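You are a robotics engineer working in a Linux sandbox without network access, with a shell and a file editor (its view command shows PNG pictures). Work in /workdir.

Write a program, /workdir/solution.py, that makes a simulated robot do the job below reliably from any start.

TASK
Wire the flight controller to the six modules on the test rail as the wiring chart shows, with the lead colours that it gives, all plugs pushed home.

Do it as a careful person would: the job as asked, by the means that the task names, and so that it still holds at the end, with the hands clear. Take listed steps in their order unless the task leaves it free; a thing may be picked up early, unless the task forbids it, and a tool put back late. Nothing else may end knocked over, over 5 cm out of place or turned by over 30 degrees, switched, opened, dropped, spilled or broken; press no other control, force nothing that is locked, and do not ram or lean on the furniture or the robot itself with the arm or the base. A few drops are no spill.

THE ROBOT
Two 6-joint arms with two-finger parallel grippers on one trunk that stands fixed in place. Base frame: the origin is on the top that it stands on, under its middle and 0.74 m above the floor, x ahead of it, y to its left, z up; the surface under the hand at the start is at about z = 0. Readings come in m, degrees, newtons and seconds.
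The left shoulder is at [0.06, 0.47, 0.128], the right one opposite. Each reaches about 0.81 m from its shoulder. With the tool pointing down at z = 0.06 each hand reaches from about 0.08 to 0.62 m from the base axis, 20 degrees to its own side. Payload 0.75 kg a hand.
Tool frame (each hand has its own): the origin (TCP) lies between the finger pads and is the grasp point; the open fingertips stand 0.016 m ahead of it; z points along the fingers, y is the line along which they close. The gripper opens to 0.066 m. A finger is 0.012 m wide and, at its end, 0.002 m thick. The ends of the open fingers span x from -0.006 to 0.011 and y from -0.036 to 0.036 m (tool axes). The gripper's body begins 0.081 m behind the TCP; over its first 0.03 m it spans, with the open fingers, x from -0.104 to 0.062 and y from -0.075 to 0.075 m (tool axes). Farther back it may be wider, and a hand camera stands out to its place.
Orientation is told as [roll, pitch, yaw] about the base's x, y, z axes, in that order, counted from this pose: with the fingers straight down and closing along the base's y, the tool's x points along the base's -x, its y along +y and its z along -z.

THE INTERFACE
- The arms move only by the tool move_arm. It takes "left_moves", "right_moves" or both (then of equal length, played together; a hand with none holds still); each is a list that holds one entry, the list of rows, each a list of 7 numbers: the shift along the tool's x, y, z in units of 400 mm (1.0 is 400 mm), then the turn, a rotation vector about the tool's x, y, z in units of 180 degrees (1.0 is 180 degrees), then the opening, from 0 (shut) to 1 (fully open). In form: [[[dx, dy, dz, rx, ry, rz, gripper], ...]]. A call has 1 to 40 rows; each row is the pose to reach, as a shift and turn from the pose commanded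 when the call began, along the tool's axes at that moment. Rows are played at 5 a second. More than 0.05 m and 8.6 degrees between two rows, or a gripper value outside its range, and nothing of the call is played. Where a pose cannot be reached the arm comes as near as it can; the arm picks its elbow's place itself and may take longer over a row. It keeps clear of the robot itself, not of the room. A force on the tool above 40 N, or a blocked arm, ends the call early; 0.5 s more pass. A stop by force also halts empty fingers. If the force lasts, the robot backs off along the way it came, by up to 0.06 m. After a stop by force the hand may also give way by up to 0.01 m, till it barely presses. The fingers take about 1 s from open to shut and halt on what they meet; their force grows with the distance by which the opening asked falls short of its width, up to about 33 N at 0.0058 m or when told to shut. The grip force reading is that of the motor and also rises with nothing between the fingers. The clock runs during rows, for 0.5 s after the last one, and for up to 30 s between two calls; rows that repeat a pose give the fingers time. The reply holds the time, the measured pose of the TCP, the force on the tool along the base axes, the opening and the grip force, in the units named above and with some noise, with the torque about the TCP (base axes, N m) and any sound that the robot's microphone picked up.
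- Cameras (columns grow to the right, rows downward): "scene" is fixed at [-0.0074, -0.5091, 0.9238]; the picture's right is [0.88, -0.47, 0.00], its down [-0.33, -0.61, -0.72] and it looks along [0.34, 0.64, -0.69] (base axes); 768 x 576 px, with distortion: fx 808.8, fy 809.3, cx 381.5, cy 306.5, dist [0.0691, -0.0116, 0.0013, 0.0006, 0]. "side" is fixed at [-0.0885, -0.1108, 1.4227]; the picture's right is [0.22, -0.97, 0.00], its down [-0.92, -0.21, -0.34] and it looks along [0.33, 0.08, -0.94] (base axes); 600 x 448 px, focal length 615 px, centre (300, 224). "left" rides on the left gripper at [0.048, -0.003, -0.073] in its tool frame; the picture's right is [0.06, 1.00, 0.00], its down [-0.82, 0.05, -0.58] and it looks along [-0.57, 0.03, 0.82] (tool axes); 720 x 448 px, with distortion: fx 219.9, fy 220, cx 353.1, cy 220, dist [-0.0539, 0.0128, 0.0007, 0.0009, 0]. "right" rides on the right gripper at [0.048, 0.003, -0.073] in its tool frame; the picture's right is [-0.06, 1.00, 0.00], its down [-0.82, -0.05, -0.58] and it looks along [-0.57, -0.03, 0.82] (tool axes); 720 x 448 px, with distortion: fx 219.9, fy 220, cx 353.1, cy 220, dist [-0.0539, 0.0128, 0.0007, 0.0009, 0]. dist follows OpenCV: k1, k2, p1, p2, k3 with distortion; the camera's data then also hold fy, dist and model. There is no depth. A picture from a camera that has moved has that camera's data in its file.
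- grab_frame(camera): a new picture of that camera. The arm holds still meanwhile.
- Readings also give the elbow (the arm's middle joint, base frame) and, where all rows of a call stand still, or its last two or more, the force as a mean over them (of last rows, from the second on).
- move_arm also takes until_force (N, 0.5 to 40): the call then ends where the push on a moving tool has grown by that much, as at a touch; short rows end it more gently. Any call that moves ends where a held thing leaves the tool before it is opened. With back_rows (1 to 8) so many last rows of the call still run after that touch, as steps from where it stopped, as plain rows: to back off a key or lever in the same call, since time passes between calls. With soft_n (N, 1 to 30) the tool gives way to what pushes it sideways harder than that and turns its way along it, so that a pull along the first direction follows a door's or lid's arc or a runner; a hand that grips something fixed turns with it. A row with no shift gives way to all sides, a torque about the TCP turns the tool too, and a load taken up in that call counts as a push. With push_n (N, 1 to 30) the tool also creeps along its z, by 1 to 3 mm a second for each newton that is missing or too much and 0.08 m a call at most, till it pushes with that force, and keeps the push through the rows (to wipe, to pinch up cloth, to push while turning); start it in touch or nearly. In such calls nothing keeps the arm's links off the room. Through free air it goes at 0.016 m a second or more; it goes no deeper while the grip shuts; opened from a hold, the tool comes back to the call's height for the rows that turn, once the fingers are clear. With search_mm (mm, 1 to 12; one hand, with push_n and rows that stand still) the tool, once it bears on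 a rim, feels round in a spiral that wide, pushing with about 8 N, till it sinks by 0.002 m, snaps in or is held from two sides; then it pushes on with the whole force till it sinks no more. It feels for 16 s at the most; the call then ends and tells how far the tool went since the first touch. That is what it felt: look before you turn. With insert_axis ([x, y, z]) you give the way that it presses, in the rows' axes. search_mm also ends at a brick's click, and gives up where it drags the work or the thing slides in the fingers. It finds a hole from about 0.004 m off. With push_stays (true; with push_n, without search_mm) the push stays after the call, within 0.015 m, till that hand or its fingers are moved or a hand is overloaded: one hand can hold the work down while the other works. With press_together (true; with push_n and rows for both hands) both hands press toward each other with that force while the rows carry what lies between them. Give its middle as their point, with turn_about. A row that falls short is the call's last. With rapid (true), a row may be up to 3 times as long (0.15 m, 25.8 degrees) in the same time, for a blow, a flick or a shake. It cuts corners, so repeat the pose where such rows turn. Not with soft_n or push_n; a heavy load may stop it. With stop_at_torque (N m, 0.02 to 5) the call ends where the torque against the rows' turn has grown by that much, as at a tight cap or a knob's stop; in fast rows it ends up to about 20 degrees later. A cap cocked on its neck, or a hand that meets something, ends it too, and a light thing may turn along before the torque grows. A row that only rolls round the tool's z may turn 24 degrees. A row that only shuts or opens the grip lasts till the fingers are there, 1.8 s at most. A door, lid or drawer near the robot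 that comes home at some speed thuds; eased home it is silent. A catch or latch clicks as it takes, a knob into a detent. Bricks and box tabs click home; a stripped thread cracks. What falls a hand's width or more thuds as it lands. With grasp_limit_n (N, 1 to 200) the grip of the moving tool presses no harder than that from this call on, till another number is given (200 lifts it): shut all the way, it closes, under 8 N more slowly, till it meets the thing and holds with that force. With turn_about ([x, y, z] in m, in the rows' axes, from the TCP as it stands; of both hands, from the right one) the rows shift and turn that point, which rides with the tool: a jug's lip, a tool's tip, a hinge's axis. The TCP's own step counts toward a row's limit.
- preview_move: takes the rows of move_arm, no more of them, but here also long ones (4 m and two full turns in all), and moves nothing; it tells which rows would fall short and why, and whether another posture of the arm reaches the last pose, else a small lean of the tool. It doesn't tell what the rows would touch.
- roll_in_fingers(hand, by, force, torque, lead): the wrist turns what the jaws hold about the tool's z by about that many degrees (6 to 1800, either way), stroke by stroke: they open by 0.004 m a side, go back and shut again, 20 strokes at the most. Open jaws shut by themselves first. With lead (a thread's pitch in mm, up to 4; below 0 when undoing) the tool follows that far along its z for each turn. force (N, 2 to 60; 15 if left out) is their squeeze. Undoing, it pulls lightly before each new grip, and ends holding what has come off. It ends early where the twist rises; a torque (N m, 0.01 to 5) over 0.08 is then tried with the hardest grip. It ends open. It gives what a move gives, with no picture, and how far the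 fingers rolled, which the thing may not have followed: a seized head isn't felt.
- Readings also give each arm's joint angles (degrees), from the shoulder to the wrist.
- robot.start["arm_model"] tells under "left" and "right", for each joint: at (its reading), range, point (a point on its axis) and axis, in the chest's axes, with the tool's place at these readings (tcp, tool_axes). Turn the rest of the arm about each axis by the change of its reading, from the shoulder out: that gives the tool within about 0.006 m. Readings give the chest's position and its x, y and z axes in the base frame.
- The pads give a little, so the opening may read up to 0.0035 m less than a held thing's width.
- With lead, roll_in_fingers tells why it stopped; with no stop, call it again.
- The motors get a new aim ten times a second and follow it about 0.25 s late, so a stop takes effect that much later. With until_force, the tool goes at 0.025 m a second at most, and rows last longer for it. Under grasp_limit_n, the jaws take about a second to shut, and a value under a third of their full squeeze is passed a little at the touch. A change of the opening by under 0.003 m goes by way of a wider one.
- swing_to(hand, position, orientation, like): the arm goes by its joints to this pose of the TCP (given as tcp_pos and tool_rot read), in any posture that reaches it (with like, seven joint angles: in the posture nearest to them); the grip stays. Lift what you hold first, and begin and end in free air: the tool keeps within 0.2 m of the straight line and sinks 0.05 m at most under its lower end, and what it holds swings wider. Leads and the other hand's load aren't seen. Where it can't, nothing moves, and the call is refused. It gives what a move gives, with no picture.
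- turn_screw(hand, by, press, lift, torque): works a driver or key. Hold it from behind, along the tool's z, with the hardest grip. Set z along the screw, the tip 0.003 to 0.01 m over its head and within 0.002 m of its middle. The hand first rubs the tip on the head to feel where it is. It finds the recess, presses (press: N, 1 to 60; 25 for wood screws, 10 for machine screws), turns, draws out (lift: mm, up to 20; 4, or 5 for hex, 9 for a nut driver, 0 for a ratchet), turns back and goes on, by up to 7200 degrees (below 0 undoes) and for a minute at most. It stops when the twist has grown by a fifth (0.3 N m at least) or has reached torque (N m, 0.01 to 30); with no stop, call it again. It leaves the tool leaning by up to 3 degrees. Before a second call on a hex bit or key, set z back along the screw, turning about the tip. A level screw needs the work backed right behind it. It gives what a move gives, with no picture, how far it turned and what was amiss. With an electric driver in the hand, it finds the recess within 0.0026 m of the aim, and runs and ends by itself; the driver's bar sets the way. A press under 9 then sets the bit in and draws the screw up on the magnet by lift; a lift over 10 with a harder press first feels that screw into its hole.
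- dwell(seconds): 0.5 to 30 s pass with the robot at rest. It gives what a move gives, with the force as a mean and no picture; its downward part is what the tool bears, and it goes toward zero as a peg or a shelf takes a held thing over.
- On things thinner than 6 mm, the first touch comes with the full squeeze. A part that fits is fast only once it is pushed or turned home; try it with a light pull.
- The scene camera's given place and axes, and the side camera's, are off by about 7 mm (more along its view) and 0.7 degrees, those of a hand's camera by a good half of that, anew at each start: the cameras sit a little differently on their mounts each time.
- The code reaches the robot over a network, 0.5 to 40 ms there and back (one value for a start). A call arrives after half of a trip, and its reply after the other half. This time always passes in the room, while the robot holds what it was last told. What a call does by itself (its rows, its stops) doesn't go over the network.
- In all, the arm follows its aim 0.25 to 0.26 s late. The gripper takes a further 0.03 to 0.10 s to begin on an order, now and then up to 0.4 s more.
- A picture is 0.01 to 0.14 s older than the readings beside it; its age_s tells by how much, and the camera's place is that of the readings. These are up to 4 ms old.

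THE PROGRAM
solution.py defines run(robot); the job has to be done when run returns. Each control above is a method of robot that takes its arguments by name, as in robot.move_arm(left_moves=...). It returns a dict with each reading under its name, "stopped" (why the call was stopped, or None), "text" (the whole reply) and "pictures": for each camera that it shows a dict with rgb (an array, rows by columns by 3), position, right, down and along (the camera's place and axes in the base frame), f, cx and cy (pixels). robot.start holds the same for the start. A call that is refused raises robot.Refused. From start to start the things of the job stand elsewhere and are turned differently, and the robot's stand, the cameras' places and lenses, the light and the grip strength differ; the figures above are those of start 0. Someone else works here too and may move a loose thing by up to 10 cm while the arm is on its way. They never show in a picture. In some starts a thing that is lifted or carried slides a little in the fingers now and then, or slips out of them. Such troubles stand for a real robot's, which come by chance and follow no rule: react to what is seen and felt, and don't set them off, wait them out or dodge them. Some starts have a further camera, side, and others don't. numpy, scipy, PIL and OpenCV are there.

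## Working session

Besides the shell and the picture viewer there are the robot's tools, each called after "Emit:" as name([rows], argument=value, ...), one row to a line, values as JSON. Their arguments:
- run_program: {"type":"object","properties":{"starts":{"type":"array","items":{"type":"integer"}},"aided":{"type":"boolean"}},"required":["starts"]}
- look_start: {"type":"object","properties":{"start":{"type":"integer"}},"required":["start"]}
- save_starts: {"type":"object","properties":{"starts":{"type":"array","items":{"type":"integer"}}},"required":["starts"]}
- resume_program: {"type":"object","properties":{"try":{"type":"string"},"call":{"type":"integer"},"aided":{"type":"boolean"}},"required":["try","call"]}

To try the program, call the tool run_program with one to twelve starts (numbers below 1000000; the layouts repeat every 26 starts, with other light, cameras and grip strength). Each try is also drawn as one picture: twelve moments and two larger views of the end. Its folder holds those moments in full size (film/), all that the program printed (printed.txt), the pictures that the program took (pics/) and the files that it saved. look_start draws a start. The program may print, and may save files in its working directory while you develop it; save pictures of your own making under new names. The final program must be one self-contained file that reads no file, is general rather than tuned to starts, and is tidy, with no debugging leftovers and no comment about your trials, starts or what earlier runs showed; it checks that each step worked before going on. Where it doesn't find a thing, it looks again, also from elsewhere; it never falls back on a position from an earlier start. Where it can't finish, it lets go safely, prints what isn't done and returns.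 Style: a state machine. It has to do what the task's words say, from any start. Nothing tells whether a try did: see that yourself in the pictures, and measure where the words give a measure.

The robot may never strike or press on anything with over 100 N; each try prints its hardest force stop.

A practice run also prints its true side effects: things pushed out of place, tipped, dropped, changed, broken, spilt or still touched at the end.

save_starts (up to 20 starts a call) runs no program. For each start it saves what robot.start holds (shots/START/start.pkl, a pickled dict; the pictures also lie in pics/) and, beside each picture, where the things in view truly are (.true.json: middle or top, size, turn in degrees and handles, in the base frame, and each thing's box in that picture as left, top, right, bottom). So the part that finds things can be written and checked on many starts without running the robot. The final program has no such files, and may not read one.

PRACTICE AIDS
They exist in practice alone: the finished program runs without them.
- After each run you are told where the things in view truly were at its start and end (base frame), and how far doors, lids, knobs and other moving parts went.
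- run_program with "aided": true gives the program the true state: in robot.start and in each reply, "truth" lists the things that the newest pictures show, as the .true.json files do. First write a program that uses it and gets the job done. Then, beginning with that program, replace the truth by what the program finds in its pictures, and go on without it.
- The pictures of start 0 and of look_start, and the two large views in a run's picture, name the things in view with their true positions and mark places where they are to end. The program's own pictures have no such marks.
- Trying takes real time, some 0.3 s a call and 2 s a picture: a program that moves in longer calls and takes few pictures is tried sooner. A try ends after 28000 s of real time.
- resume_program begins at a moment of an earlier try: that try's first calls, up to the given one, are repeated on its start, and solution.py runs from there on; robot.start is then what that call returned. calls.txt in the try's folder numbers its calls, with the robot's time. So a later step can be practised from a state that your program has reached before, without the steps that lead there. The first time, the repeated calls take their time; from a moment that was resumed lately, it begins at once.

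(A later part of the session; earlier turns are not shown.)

Emit:
run_program(starts=[116,117,118,119,120,121,122,123,124,125,126,127])

```text
start 116: the program did not end by itself; ended at 154 s after 99 calls; force stops 0; side effects: none; picture: runs/026_start116/film.png
truly, at the start (base frame, m): blue signal lead middle [0.3, 0.207, 0.002]; blue signal plug middle [0.393, 0.253, 0.005], turned -76.0 degrees; blue signal plug middle [0.404, 0.21, 0.005], turned -76.0 degrees; yellow signal lead middle [0.169, 0.052, 0.003]; yellow signal plug middle [0.26, 0.101, 0.005], turned -74.0 degrees; yellow signal plug middle [0.272, 0.059, 0.005], turned -74.0 degrees; green signal lead middle [0.211, 0.345, 0.002]; green signal plug middle [0.312, 0.367, 0.005], turned -90.0 degrees; green signal plug middle [0.312, 0.323, 0.005], turned -90.0 degrees; white signal lead middle [0.251, 0.043, 0.002]; white signal plug middle [0.348, 0.079, 0.005], turned -82.0 degrees; white signal plug middle [0.354, 0.035, 0.005], turned -82.0 degrees; orange signal lead middle [0.284, 0.345, 0.006]; orange signal plug middle [0.386, 0.337, 0.005], turned -106.0 degrees; orange signal plug middle [0.374, 0.294, 0.005], turned -106.0 degrees; red signal lead middle [0.224, 0.148, 0.002]
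truly, at the end (base frame, m): blue signal lead middle [0.3, 0.208, 0.002]; blue signal plug middle [0.393, 0.253, 0.005], turned -76.0 degrees; blue signal plug middle [0.404, 0.21, 0.005], turned -76.0 degrees; yellow signal lead middle [0.166, 0.05, 0.003]; yellow signal plug middle [0.254, 0.1, 0.005], turned -76.0 degrees; yellow signal plug middle [0.272, 0.059, 0.005], turned -74.0 degrees; green signal lead middle [0.211, 0.345, 0.002]; green signal plug middle [0.312, 0.367, 0.005], turned -90.0 degrees; green signal plug middle [0.312, 0.323, 0.005], turned -90.0 degrees; white signal lead middle [0.251, 0.043, 0.002]; white signal plug middle [0.348, 0.079, 0.005], turned -82.0 degrees; white signal plug middle [0.354, 0.035, 0.005], turned -82.0 degrees; orange signal lead middle [0.284, 0.345, 0.006]; orange signal plug middle [0.386, 0.337, 0.005], turned -106.0 degrees; orange signal plug middle [0.374, 0.294, 0.005], turned -106.0 degrees; red signal lead middle [0.225, -0.06, 0.005]

start 117: the program ran to its end; ended at 1894 s after 894 calls; force stops 0; side effects: none; picture: runs/026_start117/film.png
truly, at the start (base frame, m): blue signal lead middle [0.287, 0.259, 0.002]; blue signal plug middle [0.391, 0.252, 0.005], turned -106.0 degrees; blue signal plug middle [0.378, 0.21, 0.005], turned -106.0 degrees; yellow signal lead middle [0.345, -0.089, 0.002]; yellow signal plug middle [0.446, -0.067, 0.005], turned -90.0 degrees; yellow signal plug middle [0.447, -0.111, 0.005], turned -90.0 degrees; green signal lead middle [0.286, 0.399, 0.003]; green signal plug middle [0.382, 0.438, 0.005], turned -79.0 degrees; green signal plug middle [0.389, 0.396, 0.005], turned -83.0 degrees; white signal lead middle [0.295,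 0.063, 0.002]; white signal plug middle [0.397, 0.08, 0.005], turned -93.0 degrees; white signal plug middle [0.395, 0.036, 0.005], turned -93.0 degrees; orange signal lead middle [0.267, 0.347, 0.003]; orange signal plug middle [0.369, 0.34, 0.005], turned -104.0 degrees; orange signal plug middle [0.36, 0.298, 0.005], turned -106.0 degrees; red signal lead middle [0.312, 0.17, 0.002]
truly, at the end (base frame, m): blue signal lead middle [0.4, 0.292, 0.015]; blue signal plug middle [0.462, 0.437, 0.022], turned -90.0 degrees; blue signal plug middle [0.462, 0.148, 0.022], turned -90.0 degrees; yellow signal lead middle [0.367, 0.305, 0.012]; yellow signal plug middle [0.462, 0.382, 0.022], turned -90.0 degrees; yellow signal plug middle [0.462, 0.235, 0.022], turned -90.0 degrees; green signal lead middle [0.367, 0.255, 0.009]; green signal plug middle [0.462, 0.327, 0.022], turned -90.0 degrees; green signal plug middle [0.462, 0.178, 0.022], turned -91.0 degrees; white signal lead middle [0.376, 0.162, 0.009]; white signal plug middle [0.462, 0.264, 0.022], turned -90.0 degrees; white signal plug middle [0.462, 0.057, 0.022], turned -91.0 degrees; orange signal lead middle [0.365, 0.055, 0.01]; orange signal plug middle [0.462, 0.119, 0.023], turned -90.0 degrees; orange signal plug middle [0.462, 0.003, 0.021], turned -90.0 degrees; red signal lead middle [0.387, 0.078, 0.016]
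orange lead: its plug didn't go in
orange lead: its plug lies on its side or under a cable
All six leads are wired.

start 118: the program ran to its end; ended at 1113 s after 826 calls; force stops 0; side effects: none; picture: runs/026_start118/film.png
truly, at the start (base frame, m): blue signal lead middle [0.316, 0.228, 0.002]; blue signal plug middle [0.415, 0.259, 0.005], turned -85.0 degrees; blue signal plug middle [0.419, 0.215, 0.005], turned -85.0 degrees; yellow signal lead middle [0.25, -0.086, 0.002]; yellow signal plug middle [0.334, -0.027, 0.005], turned -67.0 degrees; yellow signal plug middle [0.352, -0.067, 0.005], turned -67.0 degrees; green signal lead middle [0.324, 0.457, 0.002]; green signal plug middle [0.427, 0.453, 0.005], turned -104.0 degrees; green signal plug middle [0.416, 0.411, 0.005], turned -104.0 degrees; white signal lead middle [0.332, 0.035, 0.004]; white signal plug middle [0.436, 0.018, 0.005], turned -110.0 degrees; white signal plug middle [0.417, -0.021, 0.005], turned -109.0 degrees; orange signal lead middle [0.309, 0.332, 0.002]; orange signal plug middle [0.406, 0.371, 0.005], turned -80.0 degrees; orange signal plug middle [0.413, 0.327, 0.005], turned -80.0 degrees; red signal lead middle [0.349, 0.071, 0.002]
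truly, at the end (base frame, m): blue signal lead middle [0.399, 0.291, 0.017]; blue signal plug middle [0.462, 0.437, 0.022], turned -90.0 degrees; blue signal plug middle [0.462, 0.148, 0.022], turned -90.0 degrees; yellow signal lead middle [0.367, 0.306, 0.01]; yellow signal plug middle [0.462, 0.382, 0.022], turned -90.0 degrees; yellow signal plug middle [0.462, 0.235, 0.022], turned -90.0 degrees; green signal lead middle [0.367, 0.25, 0.009]; green signal plug middle [0.462, 0.327, 0.022], turned -90.0 degrees; green signal plug middle [0.462, 0.177, 0.022], turned -90.0 degrees; white signal lead middle [0.375, 0.163, 0.012]; white signal plug middle [0.462, 0.264, 0.023], turned -89.0 degrees; white signal plug middle [0.462, 0.058, 0.023], turned -92.0 degrees; orange signal lead middle [0.364, 0.061, 0.009]; orange signal plug middle [0.462, 0.119, 0.022], turned -90.0 degrees; orange signal plug middle [0.462, 0.002, 0.022], turned -90.0 degrees; red signal lead middle [0.389, 0.077, 0.012]
blue lead: the fingers didn't get its cable alone
All six leads are wired.

start 119: the program ran to its end; ended at 1123 s after 825 calls; force stops 0; side effects: none; picture: runs/026_start119/film.png
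truly, at the start (base frame, m): blue signal lead middle [0.256, 0.218, 0.002]; blue signal plug middle [0.358, 0.236, 0.005], turned -92.0 degrees; blue signal plug middle [0.357, 0.192, 0.005], turned -92.0 degrees; yellow signal lead middle [0.256, -0.034, 0.002]; yellow signal plug middle [0.356, -0.005, 0.005], turned -86.0 degrees; yellow signal plug middle [0.359, -0.049, 0.005], turned -86.0 degrees; green signal lead middle [0.311, 0.454, 0.002]; green signal plug middle [0.414, 0.46, 0.005], turned -99.0 degrees; green signal plug middle [0.407, 0.417, 0.005], turned -99.0 degrees; white signal lead middle [0.28, 0.051, 0.002]; white signal plug middle [0.378, 0.085, 0.005], turned -83.0 degrees; white signal plug middle [0.383, 0.041, 0.005], turned -83.0 degrees; orange signal lead middle [0.341, 0.271, 0.002]; orange signal plug middle [0.44, 0.296, 0.005], turned -83.0 degrees; orange signal plug middle [0.445, 0.252, 0.005], turned -83.0 degrees; red signal lead middle [0.332, 0.142, 0.002]
truly, at the end (base frame, m): blue signal lead middle [0.399, 0.292, 0.016]; blue signal plug middle [0.462, 0.437, 0.022], turned -90.0 degrees; blue signal plug middle [0.462, 0.148, 0.022], turned -90.0 degrees; yellow signal lead middle [0.367, 0.309, 0.008]; yellow signal plug middle [0.462, 0.382, 0.022], turned -90.0 degrees; yellow signal plug middle [0.462, 0.235, 0.022], turned -90.0 degrees; green signal lead middle [0.367, 0.255, 0.012]; green signal plug middle [0.462, 0.327, 0.022], turned -90.0 degrees; green signal plug middle [0.462, 0.177, 0.022], turned -90.0 degrees; white signal lead middle [0.375, 0.161, 0.01]; white signal plug middle [0.462, 0.265, 0.023], turned -90.0 degrees; white signal plug middle [0.462, 0.057, 0.022], turned -90.0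 degrees; orange signal lead middle [0.365, 0.065, 0.013]; orange signal plug middle [0.462, 0.119, 0.022], turned -90.0 degrees; orange signal plug middle [0.462, 0.002, 0.021], turned -90.0 degrees; red signal lead middle [0.389, 0.077, 0.01]
All six leads are wired.

start 120: the program ran to its end; ended at 1964 s after 1724 calls; force stops 0; side effects: none; picture: runs/026_start120/film.png
truly, at the start (base frame, m): blue signal lead middle [0.281, 0.224, 0.003]; blue signal plug middle [0.379, 0.258, 0.005], turned -87.0 degrees; blue signal plug middle [0.385, 0.214, 0.005], turned -86.0 degrees; yellow signal lead middle [0.269, -0.007, 0.003]; yellow signal plug middle [0.366, -0.031, 0.005], turned -117.0 degrees; yellow signal plug middle [0.355, -0.071, 0.005], turned -115.0 degrees; green signal lead middle [0.302, 0.453, 0.002]; green signal plug middle [0.403, 0.475, 0.005], turned -90.0 degrees; green signal plug middle [0.403, 0.431, 0.005], turned -90.0 degrees; white signal lead middle [0.325, 0.04, 0.004]; white signal plug middle [0.429, 0.06, 0.005], turned -91.0 degrees; white signal plug middle [0.424, 0.017, 0.005], turned -92.0 degrees; orange signal lead middle [0.288, 0.389, 0.002]; orange signal plug middle [0.39, 0.368, 0.005], turned -114.0 degrees; orange signal plug middle [0.372, 0.328, 0.005], turned -114.0 degrees; red signal lead middle [0.329, 0.197, 0.002]
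truly, at the end (base frame, m): blue signal lead middle [0.399, 0.292, 0.016]; blue signal plug middle [0.462, 0.437, 0.022], turned -90.0 degrees; blue signal plug middle [0.462, 0.148, 0.022], turned -91.0 degrees; yellow signal lead middle [0.368, 0.308, 0.011]; yellow signal plug middle [0.462, 0.382, 0.022], turned -90.0 degrees; yellow signal plug middle [0.462, 0.235, 0.022], turned -90.0 degrees; green signal lead middle [0.367, 0.245, 0.013]; green signal plug middle [0.462, 0.177, 0.022], turned 90.0 degrees; green signal plug middle [0.462, 0.327, 0.022], turned 90.0 degrees; white signal lead middle [0.376, 0.16, 0.008]; white signal plug middle [0.462, 0.264, 0.022], turned -90.0 degrees; white signal plug middle [0.462, 0.057, 0.022], turned -90.0 degrees; orange signal lead middle [0.365, 0.056, 0.013]; orange signal plug middle [0.462, 0.119, 0.022], turned -90.0 degrees; orange signal plug middle [0.462, 0.002, 0.022], turned -90.0 degrees; red signal lead middle [0.388, 0.076, 0.01]
red lead: its plug didn't go in
red lead: its plug didn't go in
red lead: its plug didn't go in
orange lead: its plug didn't go in
orange lead: its plug didn't go in
All six leads are wired.

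start 121: the program ran to its end; ended at 1001 s after 736 calls; force stops 0; side effects: none; picture: runs/026_start121/film.png
truly, at the start (base frame, m): blue signal lead middle [0.351, 0.262, 0.002]; blue signal plug middle [0.454, 0.266, 0.005], turned -100.0 degrees; blue signal plug middle [0.446, 0.223, 0.005], turned -100.0 degrees; yellow signal lead middle [0.351, 0.023, 0.002]; yellow signal plug middle [0.446, -0.019, 0.005], turned -126.0 degrees; yellow signal plug middle [0.42, -0.055, 0.005], turned -126.0 degrees; green signal lead middle [0.341, 0.373, 0.002]; green signal plug middle [0.418, 0.442, 0.005], turned -61.0 degrees; green signal plug middle [0.44, 0.403, 0.005], turned -61.0 degrees; white signal lead middle [0.338, 0.016, 0.004]; white signal plug middle [0.42, 0.084, 0.005], turned -62.0 degrees; white signal plug middle [0.436, 0.041, 0.005], turned -60.0 degrees; orange signal lead middle [0.274, 0.294, 0.004]; orange signal plug middle [0.363, 0.347, 0.005], turned -73.0 degrees; orange signal plug middle [0.377, 0.305, 0.005], turned -72.0 degrees; red signal lead middle [0.298, 0.136, 0.002]
truly, at the end (base frame, m): blue signal lead middle [0.401, 0.292, 0.01]; blue signal plug middle [0.462, 0.437, 0.022], turned -90.0 degrees; blue signal plug middle [0.462, 0.148, 0.022], turned -90.0 degrees; yellow signal lead middle [0.367, 0.308, 0.011]; yellow signal plug middle [0.462, 0.382, 0.022], turned -90.0 degrees; yellow signal plug middle [0.462, 0.235, 0.022], turned -90.0 degrees; green signal lead middle [0.367, 0.252, 0.009]; green signal plug middle [0.462, 0.327, 0.022], turned -90.0 degrees; green signal plug middle [0.462, 0.177, 0.022], turned -90.0 degrees; white signal lead middle [0.376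, 0.162, 0.01]; white signal plug middle [0.462, 0.264, 0.022], turned -90.0 degrees; white signal plug middle [0.462, 0.057, 0.022], turned -90.0 degrees; orange signal lead middle [0.365, 0.058, 0.01]; orange signal plug middle [0.462, 0.119, 0.022], turned -90.0 degrees; orange signal plug middle [0.462, 0.002, 0.022], turned -90.0 degrees; red signal lead middle [0.388, 0.077, 0.014]
All six leads are wired.

start 122: the program ran to its end; ended at 1042 s after 787 calls; force stops 0; side effects: none; picture: runs/026_start122/film.png
truly, at the start (base frame, m): blue signal lead middle [0.261, 0.214, 0.002]; blue signal plug middle [0.363, 0.233, 0.005], turned -92.0 degrees; blue signal plug middle [0.362, 0.189, 0.005], turned -92.0 degrees; yellow signal lead middle [0.294, -0.068, 0.002]; yellow signal plug middle [0.397, -0.054, 0.005], turned -94.0 degrees; yellow signal plug middle [0.393, -0.098, 0.005], turned -94.0 degrees; green signal lead middle [0.227, 0.352, 0.003]; green signal plug middle [0.304, 0.426, 0.005], turned -58.0 degrees; green signal plug middle [0.322, 0.385, 0.005], turned -58.0 degrees; white signal lead middle [0.262, 0.059, 0.002]; white signal plug middle [0.359, 0.094, 0.005], turned -83.0 degrees; white signal plug middle [0.365, 0.05, 0.005], turned -83.0 degrees; orange signal lead middle [0.295, 0.346, 0.002]; orange signal plug middle [0.398, 0.362, 0.005], turned -93.0 degrees; orange signal plug middle [0.394, 0.318, 0.005], turned -93.0 degrees; red signal lead middle [0.343, 0.155, 0.002]
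truly, at the end (base frame, m): blue signal lead middle [0.4, 0.293, 0.01]; blue signal plug middle [0.462, 0.437, 0.022], turned -90.0 degrees; blue signal plug middle [0.462, 0.149, 0.021], turned -92.0 degrees; yellow signal lead middle [0.367, 0.308, 0.011]; yellow signal plug middle [0.462, 0.382, 0.022], turned -90.0 degrees; yellow signal plug middle [0.462, 0.235, 0.022], turned -90.0 degrees; green signal lead middle [0.367, 0.253, 0.01]; green signal plug middle [0.462, 0.327, 0.022], turned -90.0 degrees; green signal plug middle [0.462, 0.178, 0.023], turned -92.0 degrees; white signal lead middle [0.376, 0.161, 0.008]; white signal plug middle [0.462, 0.264, 0.022], turned -90.0 degrees; white signal plug middle [0.462, 0.057, 0.021], turned -91.0 degrees; orange signal lead middle [0.364, 0.064, 0.01]; orange signal plug middle [0.461, 0.12, 0.023], turned -91.0 degrees; orange signal plug middle [0.462, 0.002, 0.021], turned -90.0 degrees; red signal lead middle [0.389, 0.076, 0.011]
yellow lead: the fingers didn't get its cable alone
All six leads are wired.

start 123: the program ran to its end; ended at 1527 s after 726 calls; force stops 0; side effects: none; picture: runs/026_start123/film.png
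truly, at the start (base frame, m): blue signal lead middle [0.287, 0.246, 0.002]; blue signal plug middle [0.39, 0.255, 0.005], turned -97.0 degrees; blue signal plug middle [0.384, 0.211, 0.005], turned -97.0 degrees; yellow signal lead middle [0.268, 0.025, 0.004]; yellow signal plug middle [0.371, -0.002, 0.005], turned -119.0 degrees; yellow signal plug middle [0.347, -0.039, 0.005], turned -117.0 degrees; green signal lead middle [0.265, 0.411, 0.002]; green signal plug middle [0.354, 0.462, 0.005], turned -68.0 degrees; green signal plug middle [0.361, 0.442, 0.005], turned -66.0 degrees; white signal lead middle [0.336, -0.001, 0.002]; white signal plug middle [0.437, 0.023, 0.005], turned -89.0 degrees; white signal plug middle [0.437, -0.021, 0.005], turned -89.0 degrees; orange signal lead middle [0.343, 0.365, 0.002]; orange signal plug middle [0.444, 0.387, 0.005], turned -91.0 degrees; orange signal plug middle [0.445, 0.343, 0.005], turned -91.0 degrees; red signal lead middle [0.266, 0.076, 0.003]
truly, at the end (base frame, m): blue signal lead middle [0.401, 0.292, 0.011]; blue signal plug middle [0.462, 0.437, 0.023], turned -90.0 degrees; blue signal plug middle [0.462, 0.148, 0.022], turned -90.0 degrees; yellow signal lead middle [0.367, 0.303, 0.012]; yellow signal plug middle [0.462, 0.235, 0.022], turned 90.0 degrees; yellow signal plug middle [0.462, 0.382, 0.022], turned 90.0 degrees; green signal lead middle [0.367, 0.247, 0.01]; green signal plug middle [0.462, 0.327, 0.022], turned -90.0 degrees; green signal plug middle [0.462, 0.177, 0.022], turned -90.0 degrees; white signal lead middle [0.374, 0.162, 0.014]; white signal plug middle [0.462, 0.264, 0.022], turned -90.0 degrees; white signal plug middle [0.462, 0.057, 0.022], turned -93.0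 degrees; orange signal lead middle [0.365, 0.063, 0.01]; orange signal plug middle [0.462, 0.119, 0.022], turned -90.0 degrees; orange signal plug middle [0.462, 0.002, 0.022], turned -90.0 degrees; red signal lead middle [0.389, 0.077, 0.01]
All six leads are wired.

start 124: the program ran to its end; ended at 1027 s after 789 calls; force stops 0; side effects: none; picture: runs/026_start124/film.png
truly, at the start (base frame, m): blue signal lead middle [0.328, 0.227, 0.002]; blue signal plug middle [0.429, 0.252, 0.005], turned -88.0 degrees; blue signal plug middle [0.43, 0.208, 0.005], turned -88.0 degrees; yellow signal lead middle [0.358, -0.102, 0.002]; yellow signal plug middle [0.454, -0.062, 0.005], turned -80.0 degrees; yellow signal plug middle [0.462, -0.105, 0.005], turned -80.0 degrees; green signal lead middle [0.335, 0.37, 0.002]; green signal plug middle [0.416, 0.428, 0.005], turned -58.0 degrees; green signal plug middle [0.44, 0.39, 0.005], turned -58.0 degrees; white signal lead middle [0.286, 0.024, 0.002]; white signal plug middle [0.36, 0.097, 0.005], turned -59.0 degrees; white signal plug middle [0.384, 0.06, 0.005], turned -58.0 degrees; orange signal lead middle [0.246, 0.304, 0.002]; orange signal plug middle [0.345, 0.333, 0.005], turned -86.0 degrees; orange signal plug middle [0.348, 0.289, 0.005], turned -86.0 degrees; red signal lead middle [0.346, 0.088, 0.003]
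truly, at the end (base frame, m): blue signal lead middle [0.401, 0.292, 0.011]; blue signal plug middle [0.462, 0.437, 0.022], turned -90.0 degrees; blue signal plug middle [0.462, 0.148, 0.022], turned -90.0 degrees; yellow signal lead middle [0.367, 0.304, 0.01]; yellow signal plug middle [0.462, 0.382, 0.022], turned -90.0 degrees; yellow signal plug middle [0.462, 0.235, 0.022], turned -90.0 degrees; green signal lead middle [0.369, 0.262, 0.011]; green signal plug middle [0.462, 0.327, 0.022], turned -90.0 degrees; green signal plug middle [0.462, 0.177, 0.022], turned -90.0 degrees; white signal lead middle [0.376, 0.16, 0.009]; white signal plug middle [0.462, 0.264, 0.022], turned -90.0 degrees; white signal plug middle [0.462, 0.057, 0.022], turned -91.0 degrees; orange signal lead middle [0.365, 0.061, 0.009]; orange signal plug middle [0.462, 0.119, 0.022], turned -90.0 degrees; orange signal plug middle [0.462, 0.002, 0.022], turned -90.0 degrees; red signal lead middle [0.387, 0.077, 0.015]
green lead: its cable isn't where it was
All six leads are wired.

start 125: the program ran to its end; ended at 1187 s after 858 calls; force stops 0; side effects: none; picture: runs/026_start125/film.png
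truly, at the start (base frame, m): blue signal lead middle [0.262, 0.218, 0.002]; blue signal plug middle [0.36, 0.252, 0.005], turned -83.0 degrees; blue signal plug middle [0.366, 0.208, 0.005], turned -83.0 degrees; yellow signal lead middle [0.329, -0.01, 0.002]; yellow signal plug middle [0.432, -0.007, 0.005], turned -101.0 degrees; yellow signal plug middle [0.424, -0.05, 0.005], turned -101.0 degrees; green signal lead middle [0.325, 0.493, 0.002]; green signal plug middle [0.424, 0.462, 0.005], turned -120.0 degrees; green signal plug middle [0.403, 0.423, 0.005], turned -120.0 degrees; white signal lead middle [0.259, 0.049, 0.002]; white signal plug middle [0.36, 0.073, 0.005], turned -89.0 degrees; white signal plug middle [0.361, 0.029, 0.005], turned -89.0 degrees; orange signal lead middle [0.342, 0.352, 0.002]; orange signal plug middle [0.443, 0.327, 0.005], turned -116.0 degrees; orange signal plug middle [0.423, 0.288, 0.005], turned -116.0 degrees; red signal lead middle [0.324, 0.172, 0.002]
truly, at the end (base frame, m): blue signal lead middle [0.401, 0.292, 0.012]; blue signal plug middle [0.462, 0.437, 0.022], turned -90.0 degrees; blue signal plug middle [0.462, 0.148, 0.022], turned -90.0 degrees; yellow signal lead middle [0.367, 0.312, 0.018]; yellow signal plug middle [0.462, 0.235, 0.022], turned 90.0 degrees; yellow signal plug middle [0.462, 0.382, 0.022], turned 90.0 degrees; green signal lead middle [0.367, 0.252, 0.009]; green signal plug middle [0.462, 0.327, 0.022], turned -90.0 degrees; green signal plug middle [0.462, 0.177, 0.022], turned -90.0 degrees; white signal lead middle [0.376, 0.16, 0.008]; white signal plug middle [0.462, 0.264, 0.022], turned -90.0 degrees; white signal plug middle [0.462, 0.057, 0.021], turned -90.0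 degrees; orange signal lead middle [0.364, 0.059, 0.01]; orange signal plug middle [0.462, 0.119, 0.023], turned -90.0 degrees; orange signal plug middle [0.462, 0.002, 0.022], turned -90.0 degrees; red signal lead middle [0.39, 0.074, 0.009]
yellow lead: the fingers didn't get its cable alone
All six leads are wired.

start 126: the program ran to its end; ended at 1369 s after 1040 calls; force stops 0; side effects: none; picture: runs/026_start126/film.png
truly, at the start (base frame, m): blue signal lead middle [0.328, 0.216, 0.002]; blue signal plug middle [0.426, 0.249, 0.005], turned -83.0 degrees; blue signal plug middle [0.431, 0.206, 0.005], turned -83.0 degrees; yellow signal lead middle [0.266, -0.093, 0.002]; yellow signal plug middle [0.335, -0.016, 0.005], turned -54.0 degrees; yellow signal plug middle [0.361, -0.052, 0.005], turned -54.0 degrees; green signal lead middle [0.239, 0.33, 0.003]; green signal plug middle [0.334, 0.37, 0.005], turned -80.0 degrees; green signal plug middle [0.342, 0.327, 0.005], turned -80.0 degrees; white signal lead middle [0.336, 0.093, 0.003]; white signal plug middle [0.428, 0.051, 0.005], turned -128.0 degrees; white signal plug middle [0.404, 0.013, 0.005], turned -126.0 degrees; orange signal lead middle [0.316, 0.374, 0.002]; orange signal plug middle [0.419, 0.364, 0.005], turned -108.0 degrees; orange signal plug middle [0.405, 0.322, 0.005], turned -108.0 degrees; red signal lead middle [0.279, 0.118, 0.003]
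truly, at the end (base frame, m): blue signal lead middle [0.398, 0.29, 0.017]; blue signal plug middle [0.462, 0.437, 0.022], turned -90.0 degrees; blue signal plug middle [0.462, 0.148, 0.022], turned -90.0 degrees; yellow signal lead middle [0.367, 0.309, 0.011]; yellow signal plug middle [0.462, 0.382, 0.023], turned -90.0 degrees; yellow signal plug middle [0.462, 0.235, 0.022], turned -90.0 degrees; green signal lead middle [0.38, 0.266, 0.017]; green signal plug middle [0.462, 0.327, 0.022], turned -90.0 degrees; green signal plug middle [0.462, 0.177, 0.022], turned -90.0 degrees; white signal lead middle [0.376, 0.166, 0.009]; white signal plug middle [0.462, 0.264, 0.022], turned -90.0 degrees; white signal plug middle [0.462, 0.057, 0.022], turned -91.0 degrees; orange signal lead middle [0.365, 0.059, 0.008]; orange signal plug middle [0.462, 0.119, 0.022], turned -90.0 degrees; orange signal plug middle [0.462, 0.002, 0.022], turned -90.0 degrees; red signal lead middle [0.388, 0.076, 0.012]
white lead: the fingers didn't get its cable alone
green lead: a plug is no longer home
All six leads are wired.

start 127: the program ran to its end; ended at 1933 s after 904 calls; force stops 0; side effects: none; picture: runs/026_start127/film.png
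truly, at the start (base frame, m): blue signal lead middle [0.336, 0.23, 0.006]; blue signal plug middle [0.436, 0.25, 0.005], turned -88.0 degrees; blue signal plug middle [0.437, 0.206, 0.005], turned -88.0 degrees; yellow signal lead middle [0.312, 0.0, 0.002]; yellow signal plug middle [0.416, 0.0, 0.005], turned -102.0 degrees; yellow signal plug middle [0.407, -0.043, 0.005], turned -102.0 degrees; green signal lead middle [0.27, 0.422, 0.002]; green signal plug middle [0.373, 0.417, 0.005], turned -105.0 degrees; green signal plug middle [0.362, 0.375, 0.005], turned -105.0 degrees; white signal lead middle [0.25, 0.096, 0.002]; white signal plug middle [0.353, 0.09, 0.005], turned -106.0 degrees; white signal plug middle [0.341, 0.047, 0.005], turned -106.0 degrees; orange signal lead middle [0.253, 0.253, 0.002]; orange signal plug middle [0.355, 0.233, 0.005], turned -113.0 degrees; orange signal plug middle [0.337, 0.193, 0.005], turned -113.0 degrees; red signal lead middle [0.344, 0.139, 0.002]
truly, at the end (base frame, m): blue signal lead middle [0.4, 0.293, 0.011]; blue signal plug middle [0.462, 0.437, 0.022], turned -90.0 degrees; blue signal plug middle [0.462, 0.148, 0.022], turned -91.0 degrees; yellow signal lead middle [0.367, 0.306, 0.009]; yellow signal plug middle [0.462, 0.382, 0.021], turned -90.0 degrees; yellow signal plug middle [0.462, 0.235, 0.022], turned -90.0 degrees; green signal lead middle [0.368, 0.255, 0.013]; green signal plug middle [0.462, 0.177, 0.022], turned 90.0 degrees; green signal plug middle [0.462, 0.327, 0.022], turned 90.0 degrees; white signal lead middle [0.375, 0.161, 0.009]; white signal plug middle [0.462, 0.264, 0.022], turned -90.0 degrees; white signal plug middle [0.462, 0.057, 0.021], turned -90.0 degrees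; orange signal lead middle [0.364, 0.063, 0.01]; orange signal plug middle [0.462, 0.119, 0.022], turned -90.0 degrees; orange signal plug middle [0.461, 0.002, 0.023], turned -91.0 degrees; red signal lead middle [0.387, 0.076, 0.016]
red lead: the fingers didn't get its cable alone
white lead: its plug didn't go in
All six leads are wired.
```

```bash
cd /workdir; ls -la runs/026_start116 | head -20; cat runs/026_start116/printed.txt | tail; tail -30 runs/026_start116/log.txt | cut -c1-260; tail -5 runs/026_start116/calls.txt | cut -c1-300; nproc; free -g
```

```text
total 1588
drwxr-xr-x  7 agent agent    4096 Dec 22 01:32 .
drwxr-xr-x 65 agent agent    4096 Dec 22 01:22 ..
-rw-r--r--  1 agent agent    1979 Jan  1  1970 calls.txt
drwxr-xr-x  2 agent agent    4096 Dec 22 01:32 film
-rw-r--r--  1 agent agent 1459310 Jan  1  1970 film.png
-rw-r--r--  1 agent agent    6563 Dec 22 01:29 leads.txt
-rw-r--r--  1 agent agent   12522 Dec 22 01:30 log.txt
drwxr-xr-x  2 agent agent    4096 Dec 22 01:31 pics
drwxr-xr-x  2 agent agent    4096 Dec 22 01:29 pk
-rw-r--r--  1 agent agent       0 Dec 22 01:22 printed.txt
-rw-r--r--  1 agent agent  103939 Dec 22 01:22 solution.py
drwxr-xr-x  2 agent agent    4096 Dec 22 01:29 state
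drwxr-xr-x  2 agent agent    4096 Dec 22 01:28 steps
77 pic left
# aside 0.0 0.91
78 mv l n3 [-272.7  -47.    35.6] [  0.1   0.  -83.2] e[-0.4  0.5  1.2] F[ 1.3 -1.   2.9] op15.8 sq0.1  left joints allow a turn about the tool's z of: [160.0, -180.0]
79 mv l n3 [-272.9  -46.7   24.3] [  0.1   0.  -83.2] e[ 0.1 -0.4  0.6] F[ 0.3 -1.7  2.6] op15.8 sq0.1  left joints allow a turn about the tool's z of: [160.0, -180.0]
80 mv l n2 [-272.9  -47.3   15.9] [  0.1   0.  -83.2] e[ 0.3 -0.7  0.7] F[ 0.6 -1.5 10.3] op15.8 sq0.1  left joints allow a turn about the tool's z of: [160.0, -180.0]
81 mv l n1 [-273.   -47.3   15.9] [  0.1   0.  -83.2] e[ 0.9 -1.4  3.7] F[0.8 1.2 2.8] op15.8 sq0.0  left joints allow a turn about the tool's z of: [160.0, -180.0]
82 mv l n6 [-272.8  -47.5   15.9] [ -0.1  -0.2 -83.2] e[ 0.7 -1.2  3.7] F[ 0.  -3.2  1.9] op2.3 sq13.8 {'grasp_limit_n': 12} left joints allow a turn about the tool's z of: [160.0, -180.0]
83 pic left
== hoist call 83 t 395
84 mv l n17 [-155.8  -45.2  233.7] [ -0.3   0.4 -83. ] e[ 1.5 -1.5  7.2] F[-3.8  5.  -3.8] op2.1 sq14.4  left joints allow a turn about the tool's z of: [140.0, -200.0]
85 mv l n16 [ -95.8 -241.2  235.6] [ 17.8 -30.  -94.9] e[ 0.5 -0.3  7.2] F[-0.1  3.1  0.5] op2.1 sq14.1  left joints allow a turn about the tool's z of: [140.0, -200.0]
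86 mv l n25 [-264.2 -241.8   25.3] [  0.1  -0.7 -89.9] e[-2.5 -2.   1.7] F[-0.2 -1.8  2.1] op2.1 sq13.7  left joints allow a turn about the tool's z of: [160.0, -180.0]
87 mv l n4 [-264.5 -241.3   24. ] [  0.1  -0.6 -89.8] e[-2.2 -2.5  3. ] F[ 1.  -1.4  2.4] op21.9 sq0.1 {'grasp_limit_n': 200} left joints allow a turn about the tool's z of: [160.0, -180.0]
88 mv l n4 [-265.2 -238.7   38.1] [ -0.2   0.8 -89.8] e[ 0.6 -6.6 23. ] F[-0.1 -0.7 -3. ] op21.9 sq0.0  left joints allow a turn about the tool's z of: [160.0, -180.0]
== scan call 88 t 429
89 mv l n2 [-265.6 -236.3  105.7] [ -0.3   0.9 -89.6] e[ 0.1 -5.4 23.1] F[-0.1  0.  -3.1] op21.9 sq0.0  left joints allow a turn about the tool's z of: [160.0, -180.0]
90 mv l n14 [-55.6 189.4 165.2] [-0.6 14.8  0. ] e[4.5 0.1 4.8] F[-6.3  1.  -1.7] op66.0 sq0.1  left joints allow a turn about the tool's z of: [180.0, -160.0]
91 pic left
92 mv l n8 [ -70.4 -100.2  148.7] [-0.   2.8 -0.2] e[ 2.7 -3.7  6.5] F[-5.5  5.7 -2.1] op66.0 sq0.0  left joints allow a turn about the tool's z of: [220.0, -120.0]
93 pic left
94 mv l n4 [-168.1 -148.8  159.8] [ 0.7 14.9 -0.3] e[-1.5 -3.3  4.9] F[-3.4  6.1 -1.5] op66.0 sq0.1  left joints allow a turn about the tool's z of: [230.0, -110.0]
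95 pic left
96 mv l n4 [-248.8  -42.9  163.8] [ 0.8 25.4  0.4] e[-1.4  2.3  9.7] F[ 3.4 -5.2  0. ] op66.0 sq0.1  left joints allow a turn about the tool's z of: [220.0, -120.0]
97 pic left
98 mv l n5 [-149.1  109.1  168. ] [-0.4 19.8 -0.1] e[-2.   2.1  7.8] F[ 6.3 -2.4  1. ] op66.0 sq0.0  left joints allow a turn about the tool's z of: [200.0, -140.0]
99 pic left
# seated [] [False, False]
# plugs white [ -74.2 -113.2    5. ] [-0.5 -0.6  8. ] 0.95; [ -68.  -156.7    5. ] [-0.2  0.   7.9] 0.94; [-442.5  291.     4.8] [-3.3 -0.4 85.4] 0.69; [-425.8 -176.7    5.2] [  3.6  -0.8 141.7] 0.58;
# course white 0.94 0.94
# plugs yellow [-149.6 -133.6    5. ] [-1.5 -0.4 16. ] 0.92; [-167.5  -92.4    4.9] [ 3.   0.2 13.9] 0.91;
95 151.4 s grab_frame
96 152.8 s move_arm
97 152.8 s grab_frame
98 154.4 s move_arm
99 154.4 s grab_frame
2
               total        used        free      shared  buff/cache   available
Mem:               3           0           2           0           0           3
Swap:              0           0           0
```

```bash
cd /workdir; for s in 117 120 126 127; do echo "--- $s"; python3 tl.py 26 $s; done; grep -h "^# felt" runs/026_*/log.txt | tr '\n' ';' | sed 's/# felt //g'; echo; grep -h "reach" runs/026_*/log.txt | cut -c1-300 | head
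```

```text
--- 117
65/310s (white: lift blue l yaw -103 to 0 @-256,88 -404,75 -212,75) a-0.0005,0.99 op2.3/14
88/407s (white: lift red l yaw -94 to -60 @-234,-7 -384,-34 -288,-200) a0.0015,0.94 op2.2/14
112/645s (white: take white 9 l 20  @-77,-156 -10,-135) op12.8/33 t IN
148/803s (white: take white 0 l 20  @-72,-110 -10,73) op12.9/33 t IN
185/952s (orange: lift orange l yaw -20 to -30 @-252,145 -299,-72 -100,-187) a-0.0005,0.99 op2.0/14
209/1088s (orange: take orange 10 l 30  @-204,-176 -10,-190) op12.8/33 t t FORCE miss[ -1.  -5. -11.2] t miss[ 1.2 -2.8 -8.4] t t miss[ -0.1 -5.9 -16.7] !!plug didn't go in lay_down
285/1487s (orange: lift orange l yaw -136 to -30 @-211,-149 -266,-91 -100,-187) a0.0005,0.98 op2.8/12
309/1612s (orange: take orange 10 r 30  @-124,-189 -10,-190) op12.9/33 t t IN
352/1783s (orange: take orange 5 l 20  @-45,-132 -10,-73) over 0.3 !!plug lies on side or under a cable
368/1845s (orange: lift orange l yaw 6 to 0 @-92,-134 -101,-75 -37,-75) a-0.0005,0.98 op2.1/14
392/1966s (orange: take orange 5 l 20  @-49,-67 -10,-73) op12.7/33 t miss[ 3.1 -2. -5.2] t IN
439/2193s (green: lift green l yaw -61 to -45 @-247,150 -205,255 -62,113) a-0.0005,0.99 op1.8/14
463/2299s (green: take green 8 l 20  @-68,136 -10,135) op13.0/33 t IN
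500/2447s (green: take green 3 l 20  @-118,85 -10,-14) op12.7/33 t IN
537/2594s (blue: take blue 4 l 20  @-233,44 -10,-44) op12.9/33 t t IN
580/2760s (blue: take blue 6 l 20  @-217,113 -10,245) op12.7/34 t IN
617/2911s (yellow: lift yellow l yaw -94 to 0 @-202,-278 -404,75 -212,75) a0.001,0.99 op2.2/14
641/3030s (yellow: take yellow 1 l 20  @-234,64 -10,44) op12.9/33 t t t IN
690/3253s (yellow: take yellow 7 l 20  @-216,143 -10,190) op12.7/33 t t IN
731/3425s (red: lift red l yaw 24 to -60 @-379,-29 -321,-59 -225,-225) a0.0,0.95 op2.3/14
755/3534s (red: take red 11 r 20  @-268,-219 -10,-245) op12.9/33 t t IN
799/3697s (red: take red 2 l 20  @-162,-190 -10,14) beside 39 op13.0/33 lay_down
827/3807s (red: take red 2 l 20  @-82,-32 -10,14) op12.7/33 t t IN
869/3988s check finish
--- 120
65/338s (white: lift yellow l yaw -103 to 15 @-270,-171 -398,75 -212,125) a-0.0015,0.99 op2.7/15
88/464s (white: lift blue l yaw -79 to 0 @-264,19 -429,-12 -237,-12) a-0.0005,0.99 op1.9/14
112/674s (white: lift white l yaw 15 to 0 @-233,37 -234,-125 -37,-125) a0.0,0.99 op2.3/13
136/760s (white: lift red l yaw -122 to 0 @-210,39 -292,-225 -100,-225) a0.0,0.92 op2.2/13
160/848s (white: take white 9 l 20  @-56,-151 -10,-135) op12.7/26 t IN
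195/946s (white: take white 0 l 20  @-57,-89 -10,73) op12.8/26 t IN
232/1036s (red: take red 11 r 20  @-121,-266 -10,-245) op12.8/26 t t t t t t t t t t t t t t t t t t t t !!plug didn't go in lay_down
393/1448s (red: take red 11 r 20  @-52,-251 -10,-245) op12.8/26 t t t t t t t t t t t t t t t t t t t t !!plug didn't go in lay_down
555/1829s (red: take red 11 r 20  @-54,-251 -10,-245) op13.0/26 t t t t t t t t t t t t t t t t t t t t !!plug didn't go in lay_down
717/2202s (red: lift red r yaw 117 to 0 @-229,-284 -267,-200 -75,-200) a-0.002,0.9 op1.9/14
743/2273s (red: take red 11 r 20  @-105,-215 -10,-245) op13.1/26 t t t IN
794/2383s (red: take red 2 l 20  @-90,-157 -10,14) op12.8/26 t IN
831/2488s (orange: lift orange l yaw -26 to 30 @-228,190 -337,-302 -137,-187) a0.0005,0.99 op2.0/12
855/2579s (orange: lift orange r yaw 4 to 30 @-305,-243 -337,-302 -137,-187) a-0.001,0.96 op2.0/13
880/2673s (orange: take orange 10 r 30  @-171,-210 -10,-190) op12.6/26 t t t miss[7.1 1. 4.6] t IN
941/2841s (orange: take orange 5 l 20  @-206,-143 -10,-73) op12.9/26 t t t t t t t t t t t t t t t t t t t t !!plug didn't go in lay_down
1102/3251s (orange: take orange 5 l 20  @-48,-73 -10,-73) op13.1/26 t t t t t t t t t t t t t t t t t t t t !!plug didn't go in lay_down
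1262/3651s (orange: take orange 5 l 20  @-48,-73 -10,-73) op13.1/26 t t t t t t t t t t t t t t t t t IN
1402/3981s (yellow: take yellow 1 l 20  @-236,71 -10,44) op13.1/26 t IN
1437/4070s (yellow: take yellow 7 l 10  @-242,166 -10,190) op13.0/26 t t IN
1480/4146s (blue: lift green l yaw -0 to 30 @-209,288 -462,85 -262,200) a0.002,0.99 op2.5/14
1504/4201s (blue: take blue 4 l 20  @-257,-42 -10,-44) op12.7/26 t IN
1540/4259s (blue: take blue 6 l 20  @-244,45 -10,245) op12.8/26 t t IN
1583/4333s W (green: lift green l yaw -48 to 0 @-461,85 -417,25 -187,25) a0.0,0.98 op2.5/13
1615/4400s (green: take green 3 l 20  @-288,-21 -10,-14) op12.9/26 t t t IN
1663/4497s (green: take green 8 l 20  @-196,75 -10,135) op13.2/26 h0.82 t IN
1699/4564s check finish
--- 126
66/320s (white: lift blue l yaw -78 to 0 @-218,12 -392,38 -200,38) a-0.0005,0.99 op2.1/14
89/429s (white: lift red l yaw -87 to -45 @-267,-86 -361,-52 -225,-187) a0.0,0.93 op2.4/16
113/522s (white: lift white l yaw -56 to 0 @-235,-169 -244,-37 -37,-37) a-0.0005,1.0 op0.4/30 !!bad cable alone
149/710s (white: lift white l yaw 2 to 0 @-208,-131 -267,-37 -37,-37) a-0.001,0.99 op2.0/13
173/806s (white: take white 0 l 20  @-130,4 -10,73) op12.5/33 t IN
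210/893s (white: take white 9 l 20  @-64,-53 -10,-135) op12.7/34 t IN
247/990s (orange: lift orange l yaw -87 to -45 @-228,195 -268,-20 -125,-162) a-0.001,0.98 op2.3/14
271/1077s (orange: lift yellow l yaw -56 to -45 @-268,-326 -198,311 -62,175) a-0.001,0.98 op2.5/15
295/1180s (orange: take orange 10 l 30  @-176,-161 -10,-190) op12.7/33 t t IN
338/1318s (orange: lift orange l yaw 13 to 0 @-116,-126 -101,-75 -37,-75) a-0.001,1.0 op2.3/14
362/1396s (orange: take orange 5 l 20  @-48,-70 -10,-73) op12.8/33 t IN
397/1500s (red: take red 11 r 20  @-262,-195 -10,-245) op12.6/33 t IN
433/1599s (red: take red 2 l 20  @-176,-169 -10,14) op12.9/33 t IN
470/1703s (green: lift blue l yaw -92 to -15 @-416,52 -410,12 -225,-37) a0.0215,0.99 a0.0105,0.99 op0.0/9
508/1833s (green: take green 8 l 10  @-129,135 -10,135) op12.9/33 t IN
545/1924s (green: lift green l yaw -62 to 0 @-83,113 -101,100 -37,100) a0.0,0.99 op0.8/33
575/2018s (green: lift green l yaw 29 to 0 @-116,111 -174,88 -75,88) a0.0,0.99 op1.9/14 POP
599/2089s Vgreen,8,4,0.0,0.0 (green: lift green l yaw -124 to 0 @-220,129 -292,113 -100,113) a-0.001,0.99 op2.1/13
636/2187s (green: take green 8 l 20  @-128,145 -10,135) op12.8/33 t IN
672/2265s (green: lift green l yaw -30 to 0 @-107,85 -101,100 -37,100) a0.0005,0.99 op0.7/33
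702/2341s (green: lift green l yaw 34 to 0 @-81,82 -171,75 -87,75) a0.005,0.95 a-0.0005,0.85 op1.7/12
728/2415s (green: lift green l yaw -17 to 0 @-110,69 -101,100 -37,100) a0.0005,0.98 op2.1/11
752/2491s (green: lift green l yaw 7 to 0 @-122,49 -226,75 -87,75) a0.0065,0.99 a-0.001,0.99 op0.0/12
793/2648s (green: take green 3 l 20  @-100,56 -10,-14) op13.2/33 h0.77 lay_down
821/2717s (green: take green 3 l 20  @-82,88 -10,-14) op13.1/33 t IN
858/2804s (yellow: take yellow 7 l 20  @-56,214 -10,190) op12.6/33 t IN
895/2896s (yellow: take yellow 1 l 20  @-79,166 -10,44) op13.1/34 t t IN
936/3001s (blue: take blue 4 l 20  @-267,-60 -10,-44) op13.1/33 t t IN
978/3117s (blue: take blue 6 l 20  @-220,32 -10,245) op13.0/34 t IN
1015/3212s check finish
--- 127
65/313s (blue: lift orange l yaw -118 to 0 @-286,93 -429,0 -237,0) a-0.0005,0.99 op2.4/13
88/408s (blue: lift green l yaw -11 to 15 @-223,209 -447,65 -225,125) a0.0015,0.99 op2.8/13
112/654s (blue: lift red r yaw 97 to 0 @-202,-45 -284,-288 -87,-288) a0.0,0.87 op0.0/22 SLIP !!bad cable alone
150/812s (blue: lift red l yaw -144 to -60 @-201,-28 -391,-46 -288,-225) a0.0005,0.93 op2.2/13
175/943s (blue: take blue 4 l 20  @-35,14 -10,-44) op12.8/33 t IN
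210/1092s (blue: take blue 6 l 20  @-37,59 -10,245) op12.9/32 t IN
246/1259s (white: lift white l yaw -108 to 0 @-293,-74 -254,-100 -62,-100) a-0.001,0.99 op2.3/14
270/1385s (white: take white 9 l 20  @-84,-138 -10,-135) op12.6/33 t t miss[ 2.4 -1.2 -7.8] !!plug didn't go in lay_down
316/1612s (white: take white 9 l 20  @-54,-138 -10,-135) op12.6/33 t t IN
359/1802s (white: take white 0 l 20  @-73,-53 -10,73) op12.4/33 t IN
396/1948s (yellow: lift yellow l yaw -100 to 0 @-233,-177 -329,88 -137,88) a0.0005,0.99 op2.2/14
420/2065s (yellow: lift green l yaw -70 to 30 @-444,75 -349,-315 -150,-200) a0.001,0.99 op2.1/13
444/2180s (yellow: take yellow 1 l 20  @-163,62 -10,44) op12.9/33 t t IN
486/2330s (yellow: take yellow 7 l 20  @-146,142 -10,190) op12.9/33 t IN
523/2476s (orange: lift orange l yaw -87 to -45 @-430,-6 -298,-14 -162,-150) a-0.002,1.0 op2.7/13
547/2600s (orange: lift green l yaw -2 to 30 @-301,-242 -424,-2 -225,113) a-0.002,0.98 op1.7/18 LOST1.6
571/2729s (orange: take orange 10 l 30  @-207,-161 -10,-190) op13.0/33 t t IN
614/2902s (orange: take orange 5 l 20  @-120,-102 -10,-73) op13.0/33 t miss[-1.9 2.3 -1.3] t t IN
666/3109s (green: take green 3 l 20  @-298,12 -10,-14) op12.8/33 t IN
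702/3263s (green: take green 8 l 20  @-260,98 -10,135) op12.8/33 t IN
739/3419s (red: lift red l yaw 29 to -45 @-392,-45 -330,-95 -187,-237) a0.001,0.97 op2.3/14
763/3525s (red: take red 11 r 20  @-218,-239 -10,-245) op12.5/33 t miss[ 1.  2.9 -6.6] t IN
810/3733s (red: take red 2 l 20  @-153,-170 -10,14) beside 20 op13.2/33 lay_down
838/3834s (red: take red 2 l 20  @-89,-34 -10,14) op12.7/34 t t IN
879/4008s check finish
4 0.0;8 0.1;12 0.0;16 0.0;20 0.1;4 0.0;8 0.0;12 2.5;4 0.0;8 0.1;12 0.0;16 0.2;20 0.0;4 0.4;8 1.8;4 0.0;8 0.3;12 0.0;16 0.5;20 0.0;4 0.1;8 0.0;12 0.0;16 0.1;20 0.1;4 0.1;8 0.1;12 0.0;16 2.1;4 0.8;8 2.4;4 0.8;8 2.1;4 0.9;8 0.0;12 0.0;16 0.8;20 2.5;4 0.0;8 0.2;12 0.1;16 0.1;20 0.0;
```

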